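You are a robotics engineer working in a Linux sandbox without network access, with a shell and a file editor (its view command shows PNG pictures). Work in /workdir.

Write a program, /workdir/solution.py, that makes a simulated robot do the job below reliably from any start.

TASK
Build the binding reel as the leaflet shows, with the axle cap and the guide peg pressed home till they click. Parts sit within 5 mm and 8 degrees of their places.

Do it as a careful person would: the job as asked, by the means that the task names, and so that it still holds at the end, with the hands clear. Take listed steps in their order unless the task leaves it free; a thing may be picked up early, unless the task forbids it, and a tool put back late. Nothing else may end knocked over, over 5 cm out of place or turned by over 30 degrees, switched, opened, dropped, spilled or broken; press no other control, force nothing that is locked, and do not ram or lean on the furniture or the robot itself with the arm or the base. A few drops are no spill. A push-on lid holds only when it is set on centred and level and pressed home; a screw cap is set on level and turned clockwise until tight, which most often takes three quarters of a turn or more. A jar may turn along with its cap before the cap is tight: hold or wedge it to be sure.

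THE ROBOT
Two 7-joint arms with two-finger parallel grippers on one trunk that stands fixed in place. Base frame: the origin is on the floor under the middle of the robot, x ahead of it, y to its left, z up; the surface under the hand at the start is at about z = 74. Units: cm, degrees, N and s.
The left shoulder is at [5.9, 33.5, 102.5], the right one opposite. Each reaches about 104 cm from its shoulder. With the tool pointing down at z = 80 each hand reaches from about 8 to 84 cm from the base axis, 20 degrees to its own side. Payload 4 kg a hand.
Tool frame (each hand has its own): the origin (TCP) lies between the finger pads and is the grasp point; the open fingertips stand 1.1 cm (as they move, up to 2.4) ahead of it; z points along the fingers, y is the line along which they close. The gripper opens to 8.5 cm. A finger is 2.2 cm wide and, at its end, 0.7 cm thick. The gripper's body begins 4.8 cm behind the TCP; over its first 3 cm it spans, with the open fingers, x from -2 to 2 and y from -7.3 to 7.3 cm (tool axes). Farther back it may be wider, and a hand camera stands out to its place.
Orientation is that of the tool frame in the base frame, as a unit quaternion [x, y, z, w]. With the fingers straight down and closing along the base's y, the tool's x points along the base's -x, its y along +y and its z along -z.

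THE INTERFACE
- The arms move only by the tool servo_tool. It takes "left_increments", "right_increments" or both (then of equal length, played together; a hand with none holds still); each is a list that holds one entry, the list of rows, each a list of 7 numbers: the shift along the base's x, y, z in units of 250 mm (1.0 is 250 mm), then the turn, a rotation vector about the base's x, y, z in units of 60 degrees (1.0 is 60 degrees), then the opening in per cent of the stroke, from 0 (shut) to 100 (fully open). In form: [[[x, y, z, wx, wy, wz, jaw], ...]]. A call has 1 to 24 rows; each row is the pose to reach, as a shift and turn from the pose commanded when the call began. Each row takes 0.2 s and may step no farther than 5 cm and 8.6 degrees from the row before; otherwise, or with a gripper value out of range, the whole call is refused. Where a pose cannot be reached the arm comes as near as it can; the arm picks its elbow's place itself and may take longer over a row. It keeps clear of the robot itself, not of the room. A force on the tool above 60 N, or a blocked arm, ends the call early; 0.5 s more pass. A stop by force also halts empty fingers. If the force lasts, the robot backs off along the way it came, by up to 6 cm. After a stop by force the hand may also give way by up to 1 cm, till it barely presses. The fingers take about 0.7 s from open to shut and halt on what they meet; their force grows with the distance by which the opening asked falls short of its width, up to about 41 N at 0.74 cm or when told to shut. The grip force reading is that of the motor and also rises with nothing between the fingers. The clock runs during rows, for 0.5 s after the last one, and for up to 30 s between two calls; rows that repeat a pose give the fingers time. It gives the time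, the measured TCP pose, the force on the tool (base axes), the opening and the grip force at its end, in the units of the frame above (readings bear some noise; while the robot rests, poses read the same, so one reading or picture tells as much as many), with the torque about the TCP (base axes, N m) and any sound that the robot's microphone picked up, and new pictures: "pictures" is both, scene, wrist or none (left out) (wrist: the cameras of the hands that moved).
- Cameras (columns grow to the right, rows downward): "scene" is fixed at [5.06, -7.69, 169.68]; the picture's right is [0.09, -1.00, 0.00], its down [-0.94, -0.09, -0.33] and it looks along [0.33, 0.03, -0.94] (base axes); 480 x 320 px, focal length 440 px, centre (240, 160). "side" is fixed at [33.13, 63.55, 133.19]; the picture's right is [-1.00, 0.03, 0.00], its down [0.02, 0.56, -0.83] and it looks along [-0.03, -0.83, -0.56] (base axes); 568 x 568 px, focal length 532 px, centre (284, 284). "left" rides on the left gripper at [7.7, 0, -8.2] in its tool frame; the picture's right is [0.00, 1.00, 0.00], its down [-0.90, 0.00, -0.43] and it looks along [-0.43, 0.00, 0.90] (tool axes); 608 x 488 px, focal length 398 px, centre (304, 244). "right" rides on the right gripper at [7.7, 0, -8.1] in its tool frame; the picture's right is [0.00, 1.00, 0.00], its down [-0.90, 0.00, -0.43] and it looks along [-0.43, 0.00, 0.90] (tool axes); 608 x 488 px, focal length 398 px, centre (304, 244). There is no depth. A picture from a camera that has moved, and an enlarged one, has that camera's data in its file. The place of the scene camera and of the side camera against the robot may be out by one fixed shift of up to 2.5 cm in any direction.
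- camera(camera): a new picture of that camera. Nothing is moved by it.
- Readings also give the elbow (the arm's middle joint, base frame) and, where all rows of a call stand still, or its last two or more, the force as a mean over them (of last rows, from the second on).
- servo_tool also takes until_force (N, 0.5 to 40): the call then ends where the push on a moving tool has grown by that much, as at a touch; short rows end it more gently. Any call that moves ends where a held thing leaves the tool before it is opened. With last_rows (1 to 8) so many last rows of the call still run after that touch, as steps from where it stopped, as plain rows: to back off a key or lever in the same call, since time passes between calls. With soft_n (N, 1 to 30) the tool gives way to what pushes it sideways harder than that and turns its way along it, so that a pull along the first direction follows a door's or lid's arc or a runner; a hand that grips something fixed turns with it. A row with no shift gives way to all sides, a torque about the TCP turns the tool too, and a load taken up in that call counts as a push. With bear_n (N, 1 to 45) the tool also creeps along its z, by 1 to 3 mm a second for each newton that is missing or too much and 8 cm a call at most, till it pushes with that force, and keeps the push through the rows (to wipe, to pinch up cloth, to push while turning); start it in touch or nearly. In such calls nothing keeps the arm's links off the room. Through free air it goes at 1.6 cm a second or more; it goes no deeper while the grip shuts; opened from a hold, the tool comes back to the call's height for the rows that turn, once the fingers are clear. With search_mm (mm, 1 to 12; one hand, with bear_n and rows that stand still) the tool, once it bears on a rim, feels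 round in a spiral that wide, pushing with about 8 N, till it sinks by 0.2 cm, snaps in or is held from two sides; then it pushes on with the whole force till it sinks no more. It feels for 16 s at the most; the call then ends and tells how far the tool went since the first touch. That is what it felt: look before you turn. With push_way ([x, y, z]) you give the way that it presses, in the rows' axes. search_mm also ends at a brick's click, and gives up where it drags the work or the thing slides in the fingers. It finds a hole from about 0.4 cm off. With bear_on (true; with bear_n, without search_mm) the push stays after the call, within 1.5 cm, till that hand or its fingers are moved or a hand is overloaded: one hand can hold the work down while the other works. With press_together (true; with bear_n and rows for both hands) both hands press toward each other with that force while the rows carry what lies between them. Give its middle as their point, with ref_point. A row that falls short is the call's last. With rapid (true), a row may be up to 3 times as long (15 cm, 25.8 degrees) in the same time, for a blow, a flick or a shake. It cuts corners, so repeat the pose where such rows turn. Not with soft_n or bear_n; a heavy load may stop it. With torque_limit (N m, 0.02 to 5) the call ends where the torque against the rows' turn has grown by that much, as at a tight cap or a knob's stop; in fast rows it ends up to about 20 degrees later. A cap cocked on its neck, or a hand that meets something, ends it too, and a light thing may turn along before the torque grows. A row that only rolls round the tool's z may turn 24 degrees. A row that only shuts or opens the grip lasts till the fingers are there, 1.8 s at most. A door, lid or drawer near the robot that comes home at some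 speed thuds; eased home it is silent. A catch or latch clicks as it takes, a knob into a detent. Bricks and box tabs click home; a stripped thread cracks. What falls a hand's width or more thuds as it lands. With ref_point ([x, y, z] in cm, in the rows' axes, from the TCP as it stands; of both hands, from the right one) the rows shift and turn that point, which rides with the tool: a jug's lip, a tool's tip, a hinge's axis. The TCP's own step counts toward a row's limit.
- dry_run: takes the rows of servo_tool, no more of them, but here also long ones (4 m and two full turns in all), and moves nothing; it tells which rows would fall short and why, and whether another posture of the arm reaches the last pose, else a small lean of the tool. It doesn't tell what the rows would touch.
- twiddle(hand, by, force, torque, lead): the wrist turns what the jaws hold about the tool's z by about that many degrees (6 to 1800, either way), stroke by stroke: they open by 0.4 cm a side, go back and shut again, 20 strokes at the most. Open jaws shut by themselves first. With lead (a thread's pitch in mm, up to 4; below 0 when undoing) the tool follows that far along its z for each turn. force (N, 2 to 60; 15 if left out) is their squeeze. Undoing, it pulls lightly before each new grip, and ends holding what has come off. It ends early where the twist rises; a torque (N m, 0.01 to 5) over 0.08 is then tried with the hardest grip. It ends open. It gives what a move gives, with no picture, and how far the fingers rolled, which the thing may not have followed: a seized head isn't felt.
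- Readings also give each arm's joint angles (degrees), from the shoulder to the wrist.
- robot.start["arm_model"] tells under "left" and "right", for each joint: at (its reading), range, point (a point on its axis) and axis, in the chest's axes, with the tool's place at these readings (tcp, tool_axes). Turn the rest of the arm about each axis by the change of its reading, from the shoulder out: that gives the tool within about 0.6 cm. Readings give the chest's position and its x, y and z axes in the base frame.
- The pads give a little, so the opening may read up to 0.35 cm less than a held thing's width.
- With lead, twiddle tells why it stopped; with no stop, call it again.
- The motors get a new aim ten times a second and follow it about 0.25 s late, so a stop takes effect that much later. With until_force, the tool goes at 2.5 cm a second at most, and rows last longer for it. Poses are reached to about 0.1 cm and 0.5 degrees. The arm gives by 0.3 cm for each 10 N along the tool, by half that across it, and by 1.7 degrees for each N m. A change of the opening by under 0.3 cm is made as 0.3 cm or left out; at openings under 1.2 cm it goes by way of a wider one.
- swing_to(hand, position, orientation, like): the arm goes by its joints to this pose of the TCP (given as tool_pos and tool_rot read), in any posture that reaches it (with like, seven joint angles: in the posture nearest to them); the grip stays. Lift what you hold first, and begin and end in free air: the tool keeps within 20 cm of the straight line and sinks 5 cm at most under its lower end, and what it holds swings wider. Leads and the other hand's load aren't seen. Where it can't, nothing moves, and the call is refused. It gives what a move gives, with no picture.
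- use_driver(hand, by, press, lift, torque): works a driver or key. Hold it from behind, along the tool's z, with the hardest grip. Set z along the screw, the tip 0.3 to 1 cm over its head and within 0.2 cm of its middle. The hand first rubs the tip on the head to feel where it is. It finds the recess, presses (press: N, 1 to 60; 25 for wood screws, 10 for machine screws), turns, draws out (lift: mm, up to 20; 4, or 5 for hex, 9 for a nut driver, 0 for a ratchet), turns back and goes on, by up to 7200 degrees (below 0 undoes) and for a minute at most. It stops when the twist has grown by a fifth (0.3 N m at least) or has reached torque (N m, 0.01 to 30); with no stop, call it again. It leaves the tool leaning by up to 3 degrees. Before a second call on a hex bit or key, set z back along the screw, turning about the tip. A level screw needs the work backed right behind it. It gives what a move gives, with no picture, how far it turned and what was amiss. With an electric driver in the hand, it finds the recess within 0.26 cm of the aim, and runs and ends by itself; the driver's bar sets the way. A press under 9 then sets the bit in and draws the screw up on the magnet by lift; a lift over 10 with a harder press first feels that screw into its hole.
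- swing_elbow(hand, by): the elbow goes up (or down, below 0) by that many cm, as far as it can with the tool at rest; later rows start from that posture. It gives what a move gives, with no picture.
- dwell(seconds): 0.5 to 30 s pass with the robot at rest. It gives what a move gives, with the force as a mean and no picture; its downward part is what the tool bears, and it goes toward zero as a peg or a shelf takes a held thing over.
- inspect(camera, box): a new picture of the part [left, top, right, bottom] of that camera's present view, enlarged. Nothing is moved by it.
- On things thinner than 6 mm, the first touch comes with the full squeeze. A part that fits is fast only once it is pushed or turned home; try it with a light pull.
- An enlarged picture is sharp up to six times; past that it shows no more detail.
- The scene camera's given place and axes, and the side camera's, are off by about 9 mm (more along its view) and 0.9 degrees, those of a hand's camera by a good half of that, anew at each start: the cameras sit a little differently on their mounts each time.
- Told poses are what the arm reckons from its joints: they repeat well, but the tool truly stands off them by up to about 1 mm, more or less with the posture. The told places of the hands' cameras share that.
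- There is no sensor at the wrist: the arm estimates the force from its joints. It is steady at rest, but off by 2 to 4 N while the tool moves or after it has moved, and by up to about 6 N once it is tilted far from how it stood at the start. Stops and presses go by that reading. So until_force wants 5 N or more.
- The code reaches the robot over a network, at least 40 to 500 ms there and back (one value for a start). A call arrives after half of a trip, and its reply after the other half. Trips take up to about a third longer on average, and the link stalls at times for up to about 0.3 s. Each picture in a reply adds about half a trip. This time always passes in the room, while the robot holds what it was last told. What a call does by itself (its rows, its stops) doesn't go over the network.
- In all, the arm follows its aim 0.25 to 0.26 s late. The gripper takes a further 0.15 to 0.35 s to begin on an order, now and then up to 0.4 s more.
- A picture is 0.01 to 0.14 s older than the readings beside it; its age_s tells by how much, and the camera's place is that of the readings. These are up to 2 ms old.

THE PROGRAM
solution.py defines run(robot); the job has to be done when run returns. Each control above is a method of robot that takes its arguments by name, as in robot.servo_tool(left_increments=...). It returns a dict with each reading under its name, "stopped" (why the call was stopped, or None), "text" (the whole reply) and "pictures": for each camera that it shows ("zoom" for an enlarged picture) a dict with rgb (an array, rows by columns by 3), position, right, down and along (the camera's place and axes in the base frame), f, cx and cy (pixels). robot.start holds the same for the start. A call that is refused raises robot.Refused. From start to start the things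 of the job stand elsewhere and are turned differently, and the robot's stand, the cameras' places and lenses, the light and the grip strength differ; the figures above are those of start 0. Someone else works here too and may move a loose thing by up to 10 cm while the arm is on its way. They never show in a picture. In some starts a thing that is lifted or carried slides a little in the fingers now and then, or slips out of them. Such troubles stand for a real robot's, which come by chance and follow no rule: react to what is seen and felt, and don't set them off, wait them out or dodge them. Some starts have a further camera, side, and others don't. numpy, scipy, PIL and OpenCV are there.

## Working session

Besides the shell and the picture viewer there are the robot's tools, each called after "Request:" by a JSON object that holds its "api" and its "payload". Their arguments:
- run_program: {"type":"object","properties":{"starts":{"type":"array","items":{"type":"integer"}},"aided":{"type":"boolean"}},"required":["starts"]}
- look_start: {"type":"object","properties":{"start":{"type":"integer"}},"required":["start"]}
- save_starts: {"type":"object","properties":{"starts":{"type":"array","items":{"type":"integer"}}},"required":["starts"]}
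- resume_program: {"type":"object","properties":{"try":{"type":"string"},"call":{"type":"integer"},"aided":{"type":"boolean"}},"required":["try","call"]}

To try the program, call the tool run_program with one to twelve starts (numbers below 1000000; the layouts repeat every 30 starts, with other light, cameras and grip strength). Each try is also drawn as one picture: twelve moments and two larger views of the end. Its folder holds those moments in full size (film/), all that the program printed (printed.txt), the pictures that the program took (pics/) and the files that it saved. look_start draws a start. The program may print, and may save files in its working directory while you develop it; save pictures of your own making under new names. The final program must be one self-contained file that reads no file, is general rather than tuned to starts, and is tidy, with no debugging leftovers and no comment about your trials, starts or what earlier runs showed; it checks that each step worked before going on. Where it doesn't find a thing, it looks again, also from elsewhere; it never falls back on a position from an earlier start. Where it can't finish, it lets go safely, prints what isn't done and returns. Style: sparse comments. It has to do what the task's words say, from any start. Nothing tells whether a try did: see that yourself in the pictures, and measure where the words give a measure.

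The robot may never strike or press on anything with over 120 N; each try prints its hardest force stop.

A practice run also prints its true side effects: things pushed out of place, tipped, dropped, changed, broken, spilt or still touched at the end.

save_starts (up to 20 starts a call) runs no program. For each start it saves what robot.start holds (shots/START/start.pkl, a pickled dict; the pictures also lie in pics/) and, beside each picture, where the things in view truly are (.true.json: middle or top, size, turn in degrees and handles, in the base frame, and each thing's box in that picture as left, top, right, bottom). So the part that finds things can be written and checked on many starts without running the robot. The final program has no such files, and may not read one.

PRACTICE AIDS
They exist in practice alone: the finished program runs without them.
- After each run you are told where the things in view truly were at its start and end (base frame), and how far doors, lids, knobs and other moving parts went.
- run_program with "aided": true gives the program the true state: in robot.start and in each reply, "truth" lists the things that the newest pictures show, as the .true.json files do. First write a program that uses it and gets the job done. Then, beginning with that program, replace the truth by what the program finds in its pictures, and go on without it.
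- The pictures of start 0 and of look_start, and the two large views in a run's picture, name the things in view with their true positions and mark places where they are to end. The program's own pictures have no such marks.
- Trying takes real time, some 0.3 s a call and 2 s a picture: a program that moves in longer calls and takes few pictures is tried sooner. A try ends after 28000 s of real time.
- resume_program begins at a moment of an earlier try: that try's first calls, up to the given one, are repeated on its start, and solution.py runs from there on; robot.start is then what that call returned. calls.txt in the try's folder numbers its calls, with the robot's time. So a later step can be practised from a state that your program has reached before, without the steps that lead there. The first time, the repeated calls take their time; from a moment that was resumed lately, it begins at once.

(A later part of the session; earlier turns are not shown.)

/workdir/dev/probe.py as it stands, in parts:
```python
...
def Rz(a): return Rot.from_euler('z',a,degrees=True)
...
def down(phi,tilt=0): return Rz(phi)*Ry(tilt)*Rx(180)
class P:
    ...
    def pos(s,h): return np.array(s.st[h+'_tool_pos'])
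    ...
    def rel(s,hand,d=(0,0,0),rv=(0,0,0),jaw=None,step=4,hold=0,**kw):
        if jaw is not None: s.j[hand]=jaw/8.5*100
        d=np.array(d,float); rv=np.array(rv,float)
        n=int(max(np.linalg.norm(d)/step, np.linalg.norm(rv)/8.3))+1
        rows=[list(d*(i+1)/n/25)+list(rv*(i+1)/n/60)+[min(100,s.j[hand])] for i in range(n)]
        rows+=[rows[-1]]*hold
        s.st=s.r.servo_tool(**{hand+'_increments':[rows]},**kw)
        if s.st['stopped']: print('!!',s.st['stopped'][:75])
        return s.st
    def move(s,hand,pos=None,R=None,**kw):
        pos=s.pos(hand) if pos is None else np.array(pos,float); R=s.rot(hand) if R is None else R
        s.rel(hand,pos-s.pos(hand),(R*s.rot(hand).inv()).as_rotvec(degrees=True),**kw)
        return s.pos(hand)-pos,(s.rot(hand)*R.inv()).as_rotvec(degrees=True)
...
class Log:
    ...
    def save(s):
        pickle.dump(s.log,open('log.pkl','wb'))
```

View /tmp/m.png

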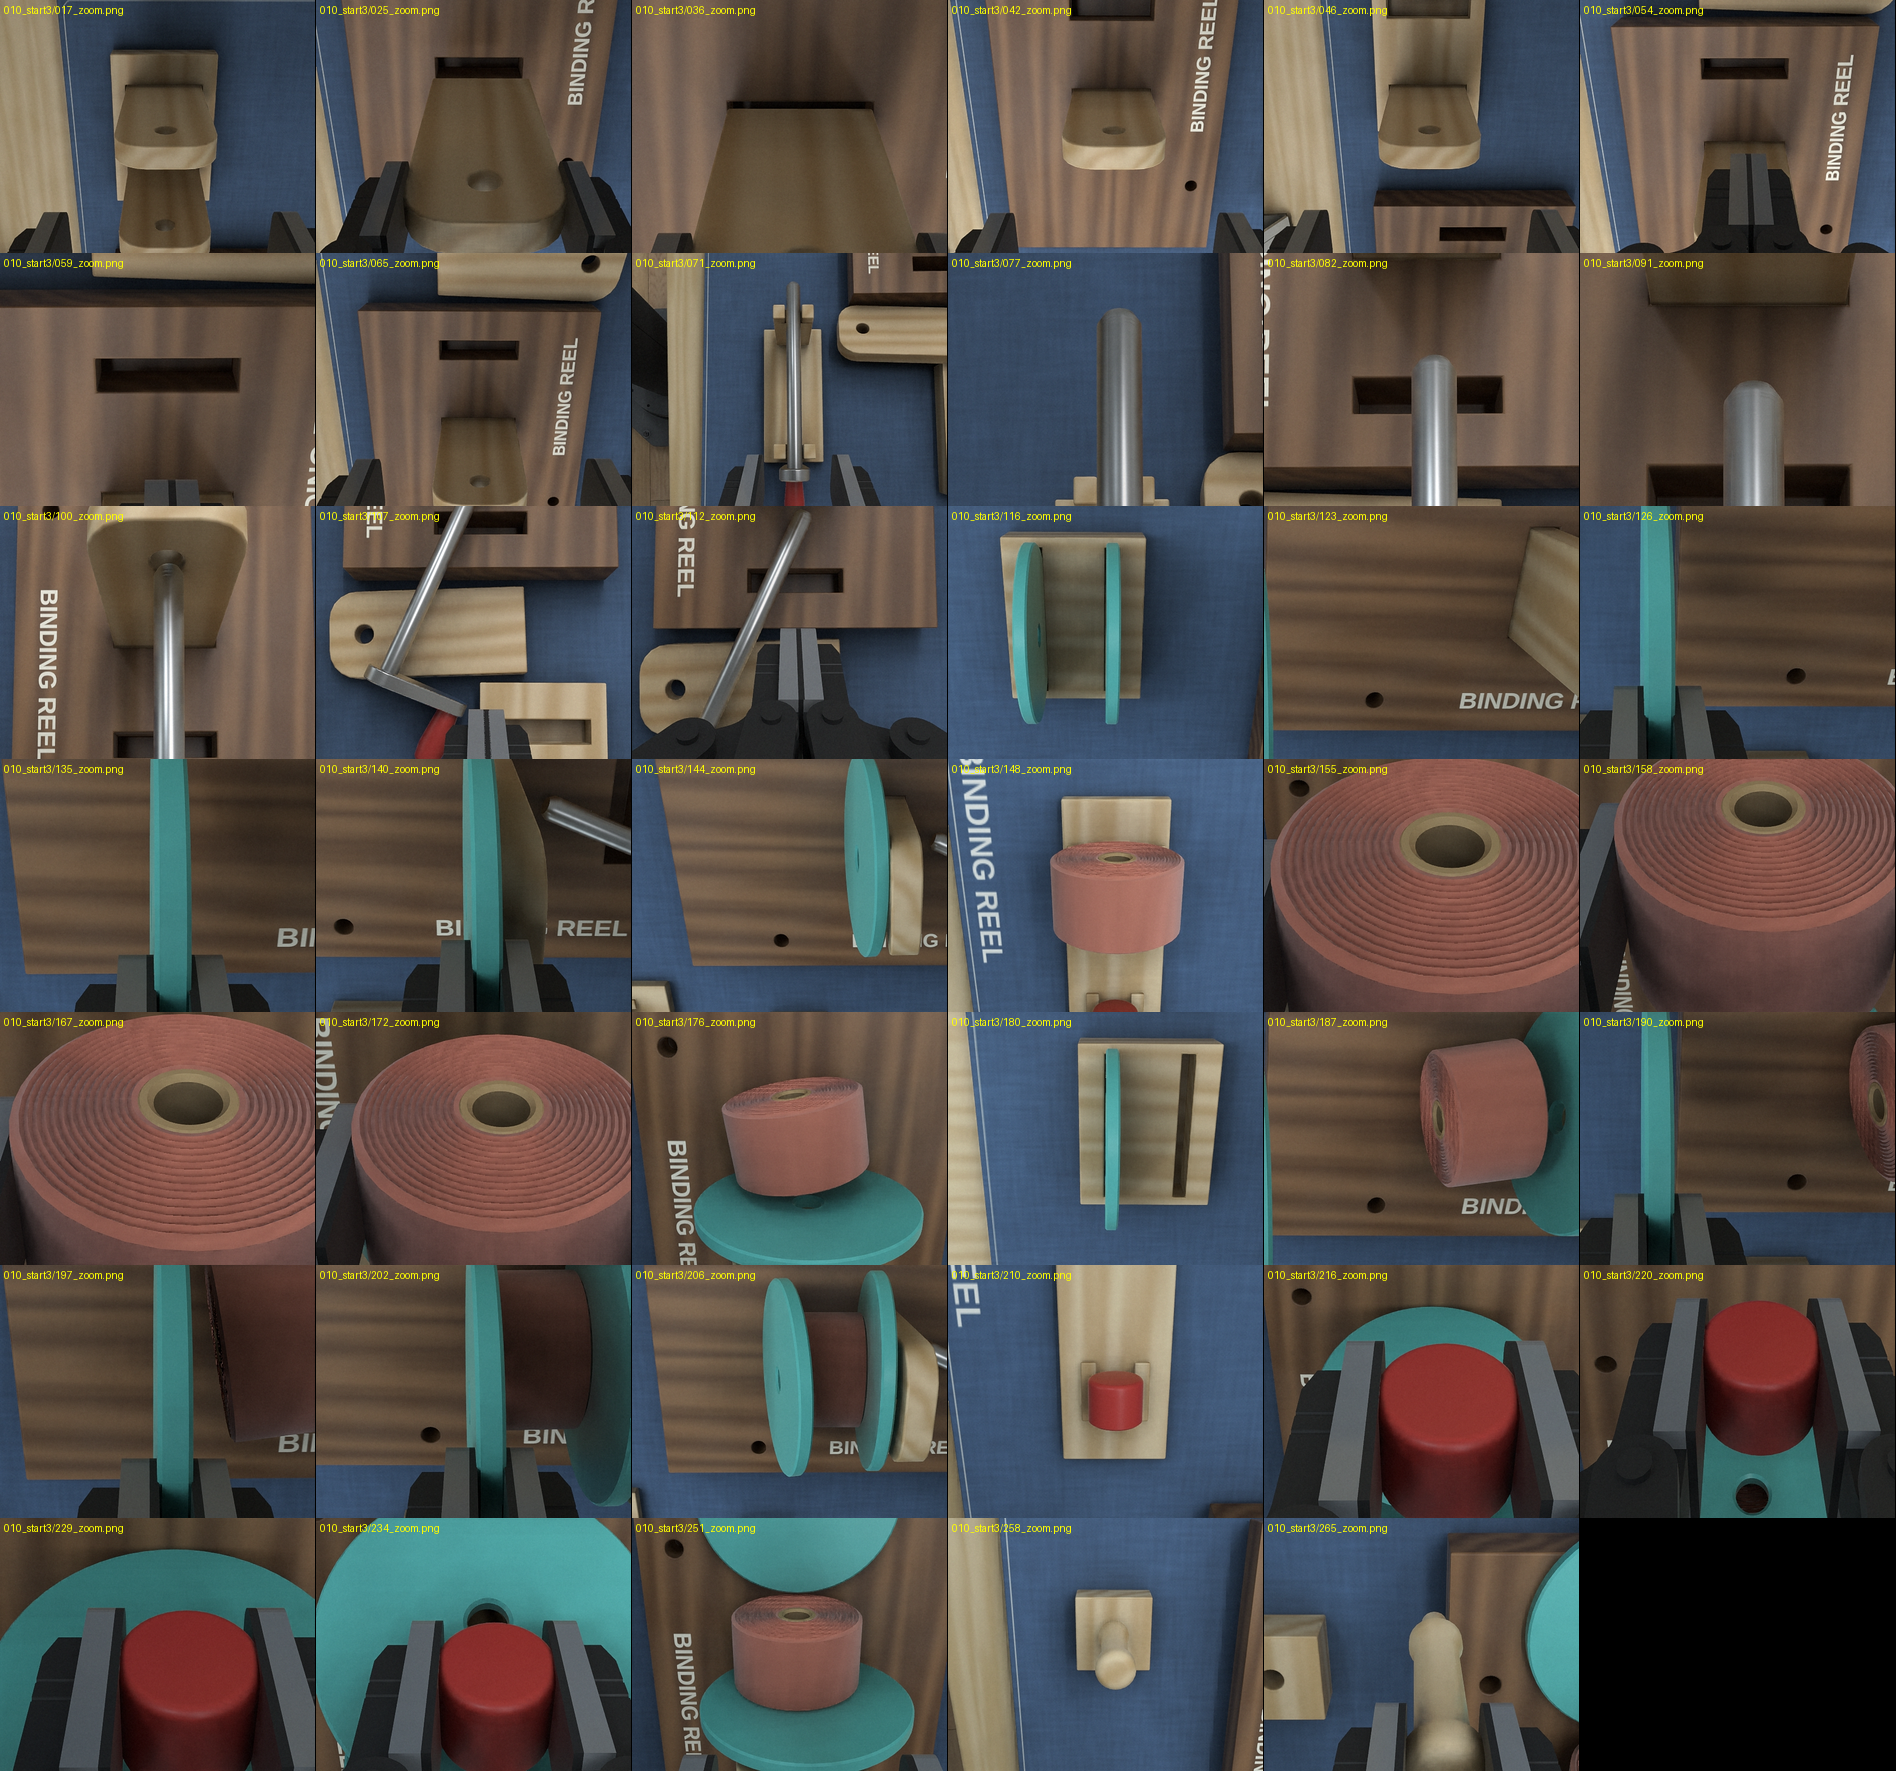

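```bash
cd /workdir
cat > solution.py <<'E'
import sys; sys.path.insert(0,'/workdir/dev')
from probe import *
def ext(w): return 2.4-1.3*(w/8.5)**2
class Stop(Exception): pass
def run(robot):
    robot=Log(robot)
    try: job(robot)
    except Stop as e: print('STOP',e)
    finally: robot.save()
def job(robot):
    p=P(robot); L,R='left','right'
    T={x['name']:x for x in robot.start['truth']}
    d=np.array(T['upright holder']['centre'])-T['disc holder']['centre']
    yaw=np.degrees(np.arctan2(d[1],d[0])); Rb=Rz(yaw)
    offs={'upright holder':(22,8.5),'disc holder':(-21,8.5),'axle rest':(19,-7.5),'roll rest':(-20,-7.5),'peg holder':(-4,-9.5)}
    o=np.mean([np.array(T[k]['centre'])-Rb.apply([*v,0]) for k,v in offs.items()],0); o[2]=0
    B=lambda x,y,z: o+Rb.apply([x,y,z])
    dn=lambda phi,t=0: down(yaw+phi,t)
    ux=Rb.apply([1,0,0]); Z=np.array([0,0,1.]); H=84.6
    last={}
    def watch(t):
        for x in t:
            if x['name'] in list(offs)+['reel base','blue project board','binding reel leaflet']:
                q=np.r_[Rb.inv().apply(np.array(x['centre'])-o)[:2],x['yaw']-yaw].round(1)
                if x['name'] in last and np.abs(q-last[x['name']])[:2].max()>.45: print('MOVED',x['name'],last[x['name']],q,p.st['t'])
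                last[x['name']]=q
    watch(robot.start['truth'])
    def where(name,near,t=None):
        t=t or robot.camera(camera='scene')['truth']; watch(t)
        c=[x for x in t if x['name']==name]
        if not c: return None,None
        x=min(c,key=lambda x:np.linalg.norm(x['centre']-near))
        return np.array(x['centre']),x['tilt']
    def err(tag,name,near,t=None):
        c,tilt=where(name,near,t)
        if c is None: print(tag,name,'unseen'); return np.zeros(3)
        print(tag,name.split()[-1],Rb.inv().apply(c-near).round(1),tilt,end='; '); return c-near
    def shot(h,tag,pt=None,z=3):
        robot.tag=tag
        r=robot.camera(camera=h); c=r['pictures'][h]; watch(r['truth'])
        if pt is not None:
            d=pt-c['position']; u=304+398*(d@c['right'])/(d@c['along']); v=244+398*(d@c['down'])/(d@c['along'])
            w,hh=304/z,244/z; u=np.clip(u,w,608-w); v=np.clip(v,hh,488-hh)
            robot.inspect(camera=h,box=[int(u-w),int(v-hh),int(u+w),int(v+hh)])
        robot.tag=''
        return r['truth']
    def held(h):
        if p.st[h+'_opening']<.3: raise Stop('dropped at %s'%p.st['t'])
    def fine(h,pos,Rr):
        for k in range(6):
            e,r=p.move(h,pos,Rr) if k==0 else p.move(h,pos)
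            if np.linalg.norm(e)<.05: break
    F=lambda h: Rb.inv().apply(p.st[h+'_wrist_force']).round(0)
    for h in (L,R):
        j=p.st[h+'_joint angles'][6]
        p.rel(h,rv=[0,0,(170 if h==L else -170)*np.sign(j)])
    for h in (L,R):
        if h==L: p.move(R,B(24,5,103),dn(90))
        for phi,t in ((0,-10),(90,-10),(170,-10)):
            p.move(h,B(1,5,95),dn(phi,t)); shot(h,'cal')
        if h==L: p.move(L,B(-24,0,105),dn(135))
    p.move(R,B(22,5,100),dn(90))
    for x0,x1 in ((24.8,2.9),(19.2,8.5)):
        p.move(R,B(x0,8.5,97),dn(0),jaw=6.5); shot(R,'pre upright',B(x0,8.5,82),2)
        g=86.4-2.8+ext(5)
        p.move(R,B(x0,8.5,g)); p.rel(R,jaw=0); grip=p.st['right_grasp_force']
        p.move(R,B(x0,8.5,g+13)); p.move(R,B(x1,5,g+13)); p.move(R,B(x1,5,g+4)); held(R)
        e=err('held','reel upright',B(x1,5,84.8),shot(R,'held upright',B(x1,5,84),2))
        fine(R,B(x1,5,g+2.5)-e,dn(0)); shot(R,'hover upright',B(x1,5,77.4),3); g-=e[2]
        p.rel(R,[0,0,-3],until_force=7,step=.3); print('touch %.2f'%(p.pos(R)[2]-g),end='; ')
        if p.pos(R)[2]-g>1.5:
            p.rel(R,hold=1,bear_n=10,search_mm=4); print('search %.2f'%(p.pos(R)[2]-g),end='; ')
            p.rel(R,[0,0,-3],until_force=7,step=.3); print('touch %.2f'%(p.pos(R)[2]-g),end='; ')
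        p.rel(R,jaw=6.5); p.rel(R,[0,0,8]); err('set','reel upright',B(x1,5,81),shot(R,'set upright',B(x1,5,82),2)); print('grip',grip)
    Ra=dn(180,-30); tz=Ra.apply([0,0,1])
    p.move(R,B(20.8,-7.5,98),dn(90),jaw=3)
    p.move(R,B(20.8,-7.5,80.92)-tz*10,Ra); shot(R,'pre axle',B(19,-7.5,81),1.5)
    p.move(R,B(20.8,-7.5,80.92)-tz*1.2); p.rel(R,jaw=0); print('elbow',p.st['right_elbow'],o.round(),end='; ')
    p.rel(R,[0,0,8]); shot(R,'held axle',B(14,-7.5,89),3)
    at=lambda x,z=H: B(x+8.7,5,z)-tz*1.2
    p.move(R,at(11,89)); p.move(R,at(11)); held(R); e=err('held','crank axle',B(19.4,5,H-1.9),shot(R,'before axle',B(10,5,H),3))
    fine(R,at(9.5)-e,Ra); shot(R,'hover axle',B(10,5,H),4)
    p.rel(R,-ux*7.2,until_force=8,step=.3); print(F(R),end=' '); err('in','crank axle',B(10.7,5,H-1.9),shot(R,'in axle',B(5,5,H),2))
    p.rel(R,jaw=3); p.rel(R,-tz*8); shot(R,'released axle',B(9,5,H),2)
    p.rel(R,ux*7,jaw=0)
    p.move(R,B(17.5,5,H)-tz*2.4+ux*1+Z*.5); shot(R,'brace',B(15,5,H),2)
    p.move(R,B(9.95,5,H)-tz*2.4+ux*.95+Z*.55,until_force=8,step=.4); print(F(R),end=' '); err('home','crank axle',B(4.5,5,H-1.9),shot(R,'home',B(10,5,H),2)); print()
    def slide(name,src,x1,phi,opening,up,half,back=0):
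        Rg=dn(phi); src0=src; src=src-ux*back
        p.move(L,src+Z*(up+13),Rg,jaw=opening); err('pre',name,src0,shot(L,'pre '+name,src,2.5))
        p.move(L,src+Z*up); p.rel(L,jaw=0); err('gripped',name,src0,shot(L,'gripped '+name))
        p.move(L,B(*Rb.inv().apply(src-o)[:2],92+up)); p.move(L,B(-11-back,5,92+up)); shot(L,'high '+name)
        p.move(L,B(-11-back,5,H+up)); held(L); e=err('held',name,B(-11,5,H),shot(L,'held '+name,B(-8,5,H),2))+ux*back
        fine(L,B(-4.2-half,5,H+up)-e,Rg); shot(L,'hover '+name,B(-4-half,5,H),2 if half>1.2 else 3)
        p.move(L,B(x1,5,H+up)-e,until_force=8,step=.35); print(F(L),F(R),end=' '); err('slid',name,B(x1,5,H),shot(L,'on '+name))
    def leave(name,opening,x1):
        p.rel(L,jaw=opening); p.rel(L,[0,0,8]); t=shot(L,'set '+name,B(-2,5,H),2.5); err('set',name,B(x1,5,H),t); err('','crank axle',B(4.5,5,H-1.9),t); print()
    slide('reel disc',B(-19,8.5,79.65),1.9,90,2.2,5.2,.3); leave('reel disc',1.6,1.9)
    slide('coral binding roll',B(-24,-7.5,78.35),-.05,180,7.5,.7,1.6); leave('coral binding roll',7,-.05)
    slide('reel disc',B(-23,8.5,79.65),-2,90,2.2,5.2,.3); leave('reel disc',1.6,-2)
    slide('axle cap',B(-16,-7.5,76.77),-3.5,180,4.5,1.45,1.0,.3); print()
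    for k in range(9):
        p.rel(L,ux*.2,hold=2); print('(%.2f %d %d)'%(Rb.inv().apply(p.pos(L)-o)[0],F(L)[0],F(R)[0]),end='')
        if 'click' in p.st['text']: print({k:v for k,v in p.st.items() if 'click' in str(v) and k!='text'}); break
        if abs(F(L)[0])>42: break
    p.rel(L,-ux*.1); p.rel(R,ux*.5)
    leave('axle cap',4,-3.5)
    p.rel(R,ux*2); p.rel(R,[0,0,10]); p.move(R,B(22,5,100),dn(90))
    src=B(-4,-9.5,81.7); Rg=dn(180,15); tz=Rg.apply([0,0,1]); off=-tz*1.0-ux*.2
    p.move(L,src+Z*14+off,Rg,jaw=4); shot(L,'pre peg',src-Z*3,2.5)
    p.move(L,src+off); p.rel(L,jaw=0)
    p.rel(L,[0,0,4]); p.move(L,B(-6,-.8,85)+off); held(L); e=err('held','guide peg',B(-6,-.8,82.3),shot(L,'held peg',B(-5,-.8,80),2.5))
    fine(L,B(-3.55,-.8,84)+off-e,Rg); shot(L,'hover peg',B(-3.55,-.8,78),4)
    p.rel(L,[0,0,-2],until_force=8,step=.3)
    for k in range(9):
        print('(%.2f %d)'%(p.pos(L)[2]-off[2]+e[2]-6.3,F(L)[2]),end='')
        if 'click' in p.st['text']: print('click'); break
        if abs(F(L)[2])>42: break
        p.rel(L,[0,0,-.25],hold=2)
    p.rel(L,Z*.5,jaw=3);p.rel(L,-tz*8); err('set','guide peg',B(-3.55,-.8,79.6),shot(L,'set peg',B(-4,-.8,80),2.5)); print()
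E
sed -i "s/print('!!',s.st\['stopped'\]\[:75\])/print('!!',s.st['stopped'][:75]) if 'as was asked' not in s.st['stopped'] else None/" dev/probe.py
```

```text
(no output)
```

Request:
{"api": "run_program", "payload": {"starts": [2,4,5,6], "aided": true}}

```text
start 2: the program crashed; ended at 90 s after 75 calls; force stops 0; side effects: reel axle is still touched; picture: runs/011_start2/film.png
truly, at the start (base frame, cm): reel base middle [51.1, 0.7, 76.1], turned -89.0 degrees; reel upright middle [54.9, -17.5, 80.8], turned -89.0 degrees; reel upright middle [54.9, -23.1, 80.8], turned -89.0 degrees; crank axle middle [38.9, -19.0, 79.0], turned -88.0 degrees; reel disc middle [54.3, 24.7, 79.6], turned 3.0 degrees; reel disc middle [54.3, 20.7, 79.6], turned 3.0 degrees; coral binding roll middle [38.3, 25.5, 78.3], turned 65.0 degrees; axle cap middle [38.4, 17.5, 76.8], turned 170.0 degrees; guide peg middle [36.5, 5.5, 79.0], turned -89.0 degrees; disc holder middle [54.3, 22.7, 76.1], turned -89.0 degrees; roll rest middle [38.3, 21.5, 75.3], turned -89.0 degrees; axle rest middle [38.9, -17.5, 78.0], turned -89.0 degrees; upright holder middle [54.9, -20.3, 75.6], turned -89.0 degrees; blue project board middle [46.1, 1.6, 74.4], turned -89.0 degrees; peg holder middle [36.5, 5.5, 75.8], turned -89.0 degrees
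truly, at the end (base frame, cm): reel base middle [51.1, 0.7, 76.1], turned -89.0 degrees; reel upright middle [51.2, -6.8, 81.0], turned -89.0 degrees; reel upright middle [51.2, -1.3, 81.0], turned -89.0 degrees; crank axle middle [51.5, -16.1, 82.6], turned -90.0 degrees; reel disc middle [54.3, 24.7, 79.6], turned 3.0 degrees; reel disc middle [54.3, 20.7, 79.6], turned 3.0 degrees; coral binding roll middle [38.3, 25.5, 78.3], turned 65.0 degrees; axle cap middle [38.4, 17.5, 76.8], turned 170.0 degrees; guide peg middle [36.5, 5.5, 79.0], turned -89.0 degrees; upright holder middle [54.9, -20.3, 75.6], turned -89.0 degrees; axle rest middle [38.9, -17.5, 78.0], turned -89.0 degrees; blue project board middle [46.1, 1.6, 74.4], turned -89.0 degrees; peg holder middle [36.5, 5.5, 75.8], turned -89.0 degrees; disc holder middle [54.3, 22.7, 76.1], turned -89.0 degrees; roll rest middle [38.3, 21.5, 75.3], turned -89.0 degrees; binding reel leaflet middle [80.2, -0.7, 87.3], turned -79.0 degrees
held upright [-0.  -0.  -0.5] 0; touch 0.28; set upright [0.1 0.1 0. ] 0; grip 29.1
held upright [-0. -0.  0.] 0; touch 0.18; set upright [-0. -0.  0.] 0; grip 28.9
elbow [27.8, -49.62, 134.38] [46.  2.  0.]; held axle [ 0.2 -0.1  0.1] 90; Traceback (most recent call last):
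  File "<frozen runpy>", line 203, in _run_module_as_main
  File "<frozen runpy>", line 88, in _run_code
  File "solution.py", line 7, in run
    try: job(robot)
         ~~~^^^^^^^
  File "solution.py", line 83, in job
    p.rel(R,-ux*7.2,until_force=8,step=.3); print(F(R),end=' '); err('in','crank axle',B(10.7,5,H-1.9),shot(R,'in axle',B(5,5,H),2))
    ~~~~~^^^^^^^^^^^^^^^^^^^^^^^^^^^^^^^^^
  File "/workdir/dev/probe.py", line 20, in rel
    s.st=s.r.servo_tool(**{hand+'_increments':[rows]},**kw)
         ~~~~~~~~~~~~~~^^^^^^^^^^^^^^^^^^^^^^^^^^^^^^^^^^^^
  File "/workdir/dev/probe.py", line 46, in f
    r=getattr(s._r,n)(**k); s.log.append((n,dict(k,tag=s.tag),r)); return r
           ~~~~~~~~~~~~^^
Refused: the rows must be a list of 1 to 24 entries

start 4: the program crashed; ended at 92 s after 78 calls; force stops 0; side effects: reel axle is still touched; picture: runs/011_start4/film.png
truly, at the start (base frame, cm): reel base middle [52.1, -0.7, 76.1], turned -92.0 degrees; reel upright middle [55.0, -19.0, 80.8], turned -92.0 degrees; reel upright middle [54.8, -24.6, 80.8], turned -92.0 degrees; crank axle middle [39.0, -19.8, 79.0], turned -91.0 degrees; reel disc middle [56.4, 23.2, 79.6], turned 1.0 degrees; reel disc middle [56.3, 19.2, 79.6], turned 0.0 degrees; coral binding roll middle [40.4, 24.7, 78.3], turned 62.0 degrees; axle cap middle [40.2, 16.7, 76.8], turned 167.0 degrees; guide peg middle [37.8, 4.8, 79.0], turned -92.0 degrees; upright holder middle [54.9, -21.8, 75.6], turned -92.0 degrees; axle rest middle [39.0, -18.3, 78.0], turned -92.0 degrees; disc holder middle [56.3, 21.2, 76.1], turned -92.0 degrees; roll rest middle [40.3, 20.7, 75.3], turned -92.0 degrees; blue project board middle [47.1, 0.5, 74.4], turned -92.0 degrees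; peg holder middle [37.8, 4.8, 75.8], turned -92.0 degrees; binding reel leaflet middle [77.9, 10.7, 87.3], turned -85.0 degrees
truly, at the end (base frame, cm): reel base middle [52.1, -0.7, 76.1], turned -92.0 degrees; reel upright middle [51.9, -8.2, 81.0], turned -92.0 degrees; reel upright middle [52.1, -2.7, 81.0], turned -92.0 degrees; crank axle middle [51.5, -17.6, 82.7], turned -57.0 degrees; reel disc middle [56.4, 23.2, 79.6], turned 1.0 degrees; reel disc middle [56.3, 19.2, 79.6], turned 0.0 degrees; coral binding roll middle [40.4, 24.7, 78.3], turned 62.0 degrees; axle cap middle [40.2, 16.7, 76.8], turned 167.0 degrees; guide peg middle [37.8, 4.8, 79.0], turned -92.0 degrees; upright holder middle [54.9, -21.8, 75.6], turned -92.0 degrees; axle rest middle [39.0, -18.3, 78.0], turned -92.0 degrees; blue project board middle [47.1, 0.5, 74.4], turned -92.0 degrees; peg holder middle [37.8, 4.8, 75.8], turned -92.0 degrees; disc holder middle [56.3, 21.2, 76.1], turned -92.0 degrees; roll rest middle [40.3, 20.7, 75.3], turned -92.0 degrees; binding reel leaflet middle [77.9, 10.7, 87.3], turned -85.0 degrees
held upright [-0.1 -0.   0. ] 0; touch 0.18; set upright [0.1 0.1 0. ] 0; grip 40.3
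held upright [ 0.1 -0.1 -0.2] 0; touch 0.01; set upright [0. 0. 0.] 0; grip 40.4
elbow [26.99, -50.42, 134.6] [47.  0.  0.]; held axle [-0.2 -0.   0. ] 90; Traceback (most recent call last):
  File "<frozen runpy>", line 203, in _run_module_as_main
  File "<frozen runpy>", line 88, in _run_code
  File "solution.py", line 7, in run
    try: job(robot)
         ~~~^^^^^^^
  File "solution.py", line 83, in job
    p.rel(R,-ux*7.2,until_force=8,step=.3); print(F(R),end=' '); err('in','crank axle',B(10.7,5,H-1.9),shot(R,'in axle',B(5,5,H),2))
    ~~~~~^^^^^^^^^^^^^^^^^^^^^^^^^^^^^^^^^
  File "/workdir/dev/probe.py", line 20, in rel
    s.st=s.r.servo_tool(**{hand+'_increments':[rows]},**kw)
         ~~~~~~~~~~~~~~^^^^^^^^^^^^^^^^^^^^^^^^^^^^^^^^^^^^
  File "/workdir/dev/probe.py", line 46, in f
    r=getattr(s._r,n)(**k); s.log.append((n,dict(k,tag=s.tag),r)); return r
           ~~~~~~~~~~~~^^
Refused: the rows must be a list of 1 to 24 entries

start 5: the program ran to its end; ended at 52 s after 25 calls; force stops 0; side effects: none; picture: runs/011_start5/film.png
truly, at the start (base frame, cm): reel base middle [57.0, -2.8, 76.1], turned -92.0 degrees; reel upright middle [60.0, -21.1, 80.8], turned -92.0 degrees; reel upright middle [59.8, -26.7, 80.8], turned -92.0 degrees; crank axle middle [44.0, -22.0, 79.0], turned -90.0 degrees; reel disc middle [61.3, 21.0, 79.6], turned 1.0 degrees; reel disc middle [61.2, 17.0, 79.6], turned 1.0 degrees; coral binding roll middle [45.3, 22.5, 78.3], turned 62.0 degrees; axle cap middle [45.1, 14.5, 76.8], turned 167.0 degrees; guide peg middle [42.7, 2.6, 79.0], turned -92.0 degrees; axle rest middle [44.0, -20.5, 78.0], turned -92.0 degrees; upright holder middle [59.9, -23.9, 75.6], turned -92.0 degrees; roll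 rest middle [45.2, 18.5, 75.3], turned -92.0 degrees; disc holder middle [61.2, 19.0, 76.1], turned -92.0 degrees; blue project board middle [52.1, -1.7, 74.4], turned -92.0 degrees; peg holder middle [42.7, 2.6, 75.8], turned -92.0 degrees; binding reel leaflet middle [82.0, -3.9, 87.3], turned -89.0 degrees
truly, at the end (base frame, cm): reel base middle [57.0, -2.8, 76.1], turned -92.0 degrees; reel upright middle [60.0, -21.2, 80.8], turned -92.0 degrees; reel upright middle [59.7, -26.7, 80.8], turned -91.0 degrees; crank axle middle [44.0, -22.0, 79.0], turned -90.0 degrees; reel disc middle [61.3, 21.0, 79.6], turned 1.0 degrees; reel disc middle [61.2, 17.0, 79.6], turned 1.0 degrees; coral binding roll middle [45.3, 22.5, 78.3], turned 62.0 degrees; axle cap middle [45.1, 14.5, 76.8], turned 167.0 degrees; guide peg middle [42.7, 2.6, 79.0], turned -92.0 degrees; blue project board middle [52.1, -1.7, 74.4], turned -92.0 degrees; peg holder middle [42.7, 2.6, 75.8], turned -92.0 degrees; upright holder middle [59.9, -23.9, 75.6], turned -92.0 degrees; axle rest middle [44.0, -20.5, 78.0], turned -92.0 degrees; binding reel leaflet middle [82.0, -3.9, 87.3], turned -89.0 degrees; disc holder middle [61.2, 19.0, 76.1], turned -92.0 degrees; roll rest middle [45.2, 18.5, 75.3], turned -92.0 degrees
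!! stopped in row 4 (right hand): the held thing left the tool; the commanded 
STOP dropped at 52.0

start 6: the program crashed; ended at 124 s after 87 calls; force stops 0; side effects: reel axle is still touched; picture: runs/011_start6/film.png
truly, at the start (base frame, cm): reel base middle [58.1, -15.2, 76.1], turned -90.0 degrees; reel upright middle [61.7, -33.3, 80.8], turned -90.0 degrees; reel upright middle [61.7, -38.9, 80.8], turned -90.0 degrees; crank axle middle [45.7, -34.7, 79.0], turned -88.0 degrees; reel disc middle [61.5, 8.9, 79.6], turned 3.0 degrees; reel disc middle [61.5, 4.9, 79.6], turned 3.0 degrees; coral binding roll middle [45.5, 9.8, 78.3], turned 64.0 degrees; axle cap middle [45.5, 1.8, 76.8], turned 169.0 degrees; guide peg middle [43.6, -10.2, 79.0], turned -90.0 degrees; axle rest middle [45.7, -33.2, 78.0], turned -90.0 degrees; roll rest middle [45.5, 5.8, 75.3], turned -90.0 degrees; disc holder middle [61.5, 6.9, 76.1], turned -90.0 degrees; upright holder middle [61.7, -36.1, 75.6], turned -90.0 degrees; blue project board middle [53.1, -14.2, 74.4], turned -90.0 degrees; peg holder middle [43.6, -10.2, 75.8], turned -90.0 degrees; binding reel leaflet middle [82.7, -8.4, 87.3], turned -97.0 degrees
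truly, at the end (base frame, cm): reel base middle [58.1, -15.2, 76.1], turned -90.0 degrees; reel upright middle [58.1, -22.7, 81.0], turned -90.0 degrees; reel upright middle [58.1, -17.1, 81.0], turned -90.0 degrees; crank axle middle [58.1, -31.9, 82.6], turned -58.0 degrees; reel disc middle [61.5, 8.9, 79.6], turned 3.0 degrees; reel disc middle [61.5, 4.9, 79.6], turned 3.0 degrees; coral binding roll middle [45.5, 9.8, 78.3], turned 64.0 degrees; axle cap middle [45.5, 1.8, 76.8], turned 169.0 degrees; guide peg middle [43.6, -10.2, 79.0], turned -90.0 degrees; upright holder middle [61.6, -36.1, 75.6], turned -90.0 degrees; axle rest middle [45.7, -33.2, 78.0], turned -90.0 degrees; blue project board middle [53.1, -14.2, 74.4], turned -90.0 degrees; peg holder middle [43.6, -10.2, 75.8], turned -90.0 degrees; disc holder middle [61.5, 6.9, 76.1], turned -90.0 degrees; roll rest middle [45.5, 5.8, 75.3], turned -90.0 degrees; binding reel leaflet middle [82.7, -8.4, 87.3], turned -97.0 degrees
held upright [ 0.1 -0.1  0. ] 0; touch 2.15; !! stopped in row 2 (right hand): it sank and bears again, or is held from two
search 0.15; touch 0.15; set upright [ 0.1 -0.   0. ] 0; grip 37.6
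held upright [ 0.1 -0.  -0.4] 0; touch 0.19; set upright [ 0.1 -0.   0. ] 0; grip 38.0
!! stopped in row 12 (right hand): the arm was blocked (upper arm on something
elbow [23.01, -61.89, 127.9] [ 53. -14.   0.]; held axle [0.1 0.  0.1] 90; Traceback (most recent call last):
  File "<frozen runpy>", line 203, in _run_module_as_main
  File "<frozen runpy>", line 88, in _run_code
  File "solution.py", line 7, in run
    try: job(robot)
         ~~~^^^^^^^
  File "solution.py", line 83, in job
    p.rel(R,-ux*7.2,until_force=8,step=.3); print(F(R),end=' '); err('in','crank axle',B(10.7,5,H-1.9),shot(R,'in axle',B(5,5,H),2))
    ~~~~~^^^^^^^^^^^^^^^^^^^^^^^^^^^^^^^^^
  File "/workdir/dev/probe.py", line 20, in rel
    s.st=s.r.servo_tool(**{hand+'_increments':[rows]},**kw)
         ~~~~~~~~~~~~~~^^^^^^^^^^^^^^^^^^^^^^^^^^^^^^^^^^^^
  File "/workdir/dev/probe.py", line 46, in f
    r=getattr(s._r,n)(**k); s.log.append((n,dict(k,tag=s.tag),r)); return r
           ~~~~~~~~~~~~^^
Refused: the rows must be a list of 1 to 24 entries
```

```bash
cd /workdir; for d in $(ls -d runs/* | tail -4); do echo == $d; cat $d/printed.txt | tr -s ' '; done
```

```text
== runs/011_start2
held upright [-0. -0. -0.5] 0; touch 0.28; set upright [0.1 0.1 0. ] 0; grip 29.1
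held upright [-0. -0. 0.] 0; touch 0.18; set upright [-0. -0. 0.] 0; grip 28.9
elbow [27.8, -49.62, 134.38] [46. 2. 0.]; held axle [ 0.2 -0.1 0.1] 90; Traceback (most recent call last):
 File "<frozen runpy>", line 203, in _run_module_as_main
 File "<frozen runpy>", line 88, in _run_code
 File "solution.py", line 7, in run
 try: job(robot)
 ~~~^^^^^^^
 File "solution.py", line 83, in job
 p.rel(R,-ux*7.2,until_force=8,step=.3); print(F(R),end=' '); err('in','crank axle',B(10.7,5,H-1.9),shot(R,'in axle',B(5,5,H),2))
 ~~~~~^^^^^^^^^^^^^^^^^^^^^^^^^^^^^^^^^
 File "/workdir/dev/probe.py", line 20, in rel
 s.st=s.r.servo_tool(**{hand+'_increments':[rows]},**kw)
 ~~~~~~~~~~~~~~^^^^^^^^^^^^^^^^^^^^^^^^^^^^^^^^^^^^
 File "/workdir/dev/probe.py", line 46, in f
 r=getattr(s._r,n)(**k); s.log.append((n,dict(k,tag=s.tag),r)); return r
 ~~~~~~~~~~~~^^
Refused: the rows must be a list of 1 to 24 entries
== runs/011_start4
held upright [-0.1 -0. 0. ] 0; touch 0.18; set upright [0.1 0.1 0. ] 0; grip 40.3
held upright [ 0.1 -0.1 -0.2] 0; touch 0.01; set upright [0. 0. 0.] 0; grip 40.4
elbow [26.99, -50.42, 134.6] [47. 0. 0.]; held axle [-0.2 -0. 0. ] 90; Traceback (most recent call last):
 File "<frozen runpy>", line 203, in _run_module_as_main
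 File "<frozen runpy>", line 88, in _run_code
 File "solution.py", line 7, in run
 try: job(robot)
 ~~~^^^^^^^
 File "solution.py", line 83, in job
 p.rel(R,-ux*7.2,until_force=8,step=.3); print(F(R),end=' '); err('in','crank axle',B(10.7,5,H-1.9),shot(R,'in axle',B(5,5,H),2))
 ~~~~~^^^^^^^^^^^^^^^^^^^^^^^^^^^^^^^^^
 File "/workdir/dev/probe.py", line 20, in rel
 s.st=s.r.servo_tool(**{hand+'_increments':[rows]},**kw)
 ~~~~~~~~~~~~~~^^^^^^^^^^^^^^^^^^^^^^^^^^^^^^^^^^^^
 File "/workdir/dev/probe.py", line 46, in f
 r=getattr(s._r,n)(**k); s.log.append((n,dict(k,tag=s.tag),r)); return r
 ~~~~~~~~~~~~^^
Refused: the rows must be a list of 1 to 24 entries
== runs/011_start5
!! stopped in row 4 (right hand): the held thing left the tool; the commanded 
STOP dropped at 52.0
== runs/011_start6
held upright [ 0.1 -0.1 0. ] 0; touch 2.15; !! stopped in row 2 (right hand): it sank and bears again, or is held from two
search 0.15; touch 0.15; set upright [ 0.1 -0. 0. ] 0; grip 37.6
held upright [ 0.1 -0. -0.4] 0; touch 0.19; set upright [ 0.1 -0. 0. ] 0; grip 38.0
!! stopped in row 12 (right hand): the arm was blocked (upper arm on something
elbow [23.01, -61.89, 127.9] [ 53. -14. 0.]; held axle [0.1 0. 0.1] 90; Traceback (most recent call last):
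 File "<frozen runpy>", line 203, in _run_module_as_main
 File "<frozen runpy>", line 88, in _run_code
 File "solution.py", line 7, in run
 try: job(robot)
 ~~~^^^^^^^
 File "solution.py", line 83, in job
 p.rel(R,-ux*7.2,until_force=8,step=.3); print(F(R),end=' '); err('in','crank axle',B(10.7,5,H-1.9),shot(R,'in axle',B(5,5,H),2))
 ~~~~~^^^^^^^^^^^^^^^^^^^^^^^^^^^^^^^^^
 File "/workdir/dev/probe.py", line 20, in rel
 s.st=s.r.servo_tool(**{hand+'_increments':[rows]},**kw)
 ~~~~~~~~~~~~~~^^^^^^^^^^^^^^^^^^^^^^^^^^^^^^^^^^^^
 File "/workdir/dev/probe.py", line 46, in f
 r=getattr(s._r,n)(**k); s.log.append((n,dict(k,tag=s.tag),r)); return r
 ~~~~~~~~~~~~^^
Refused: the rows must be a list of 1 to 24 entries
```

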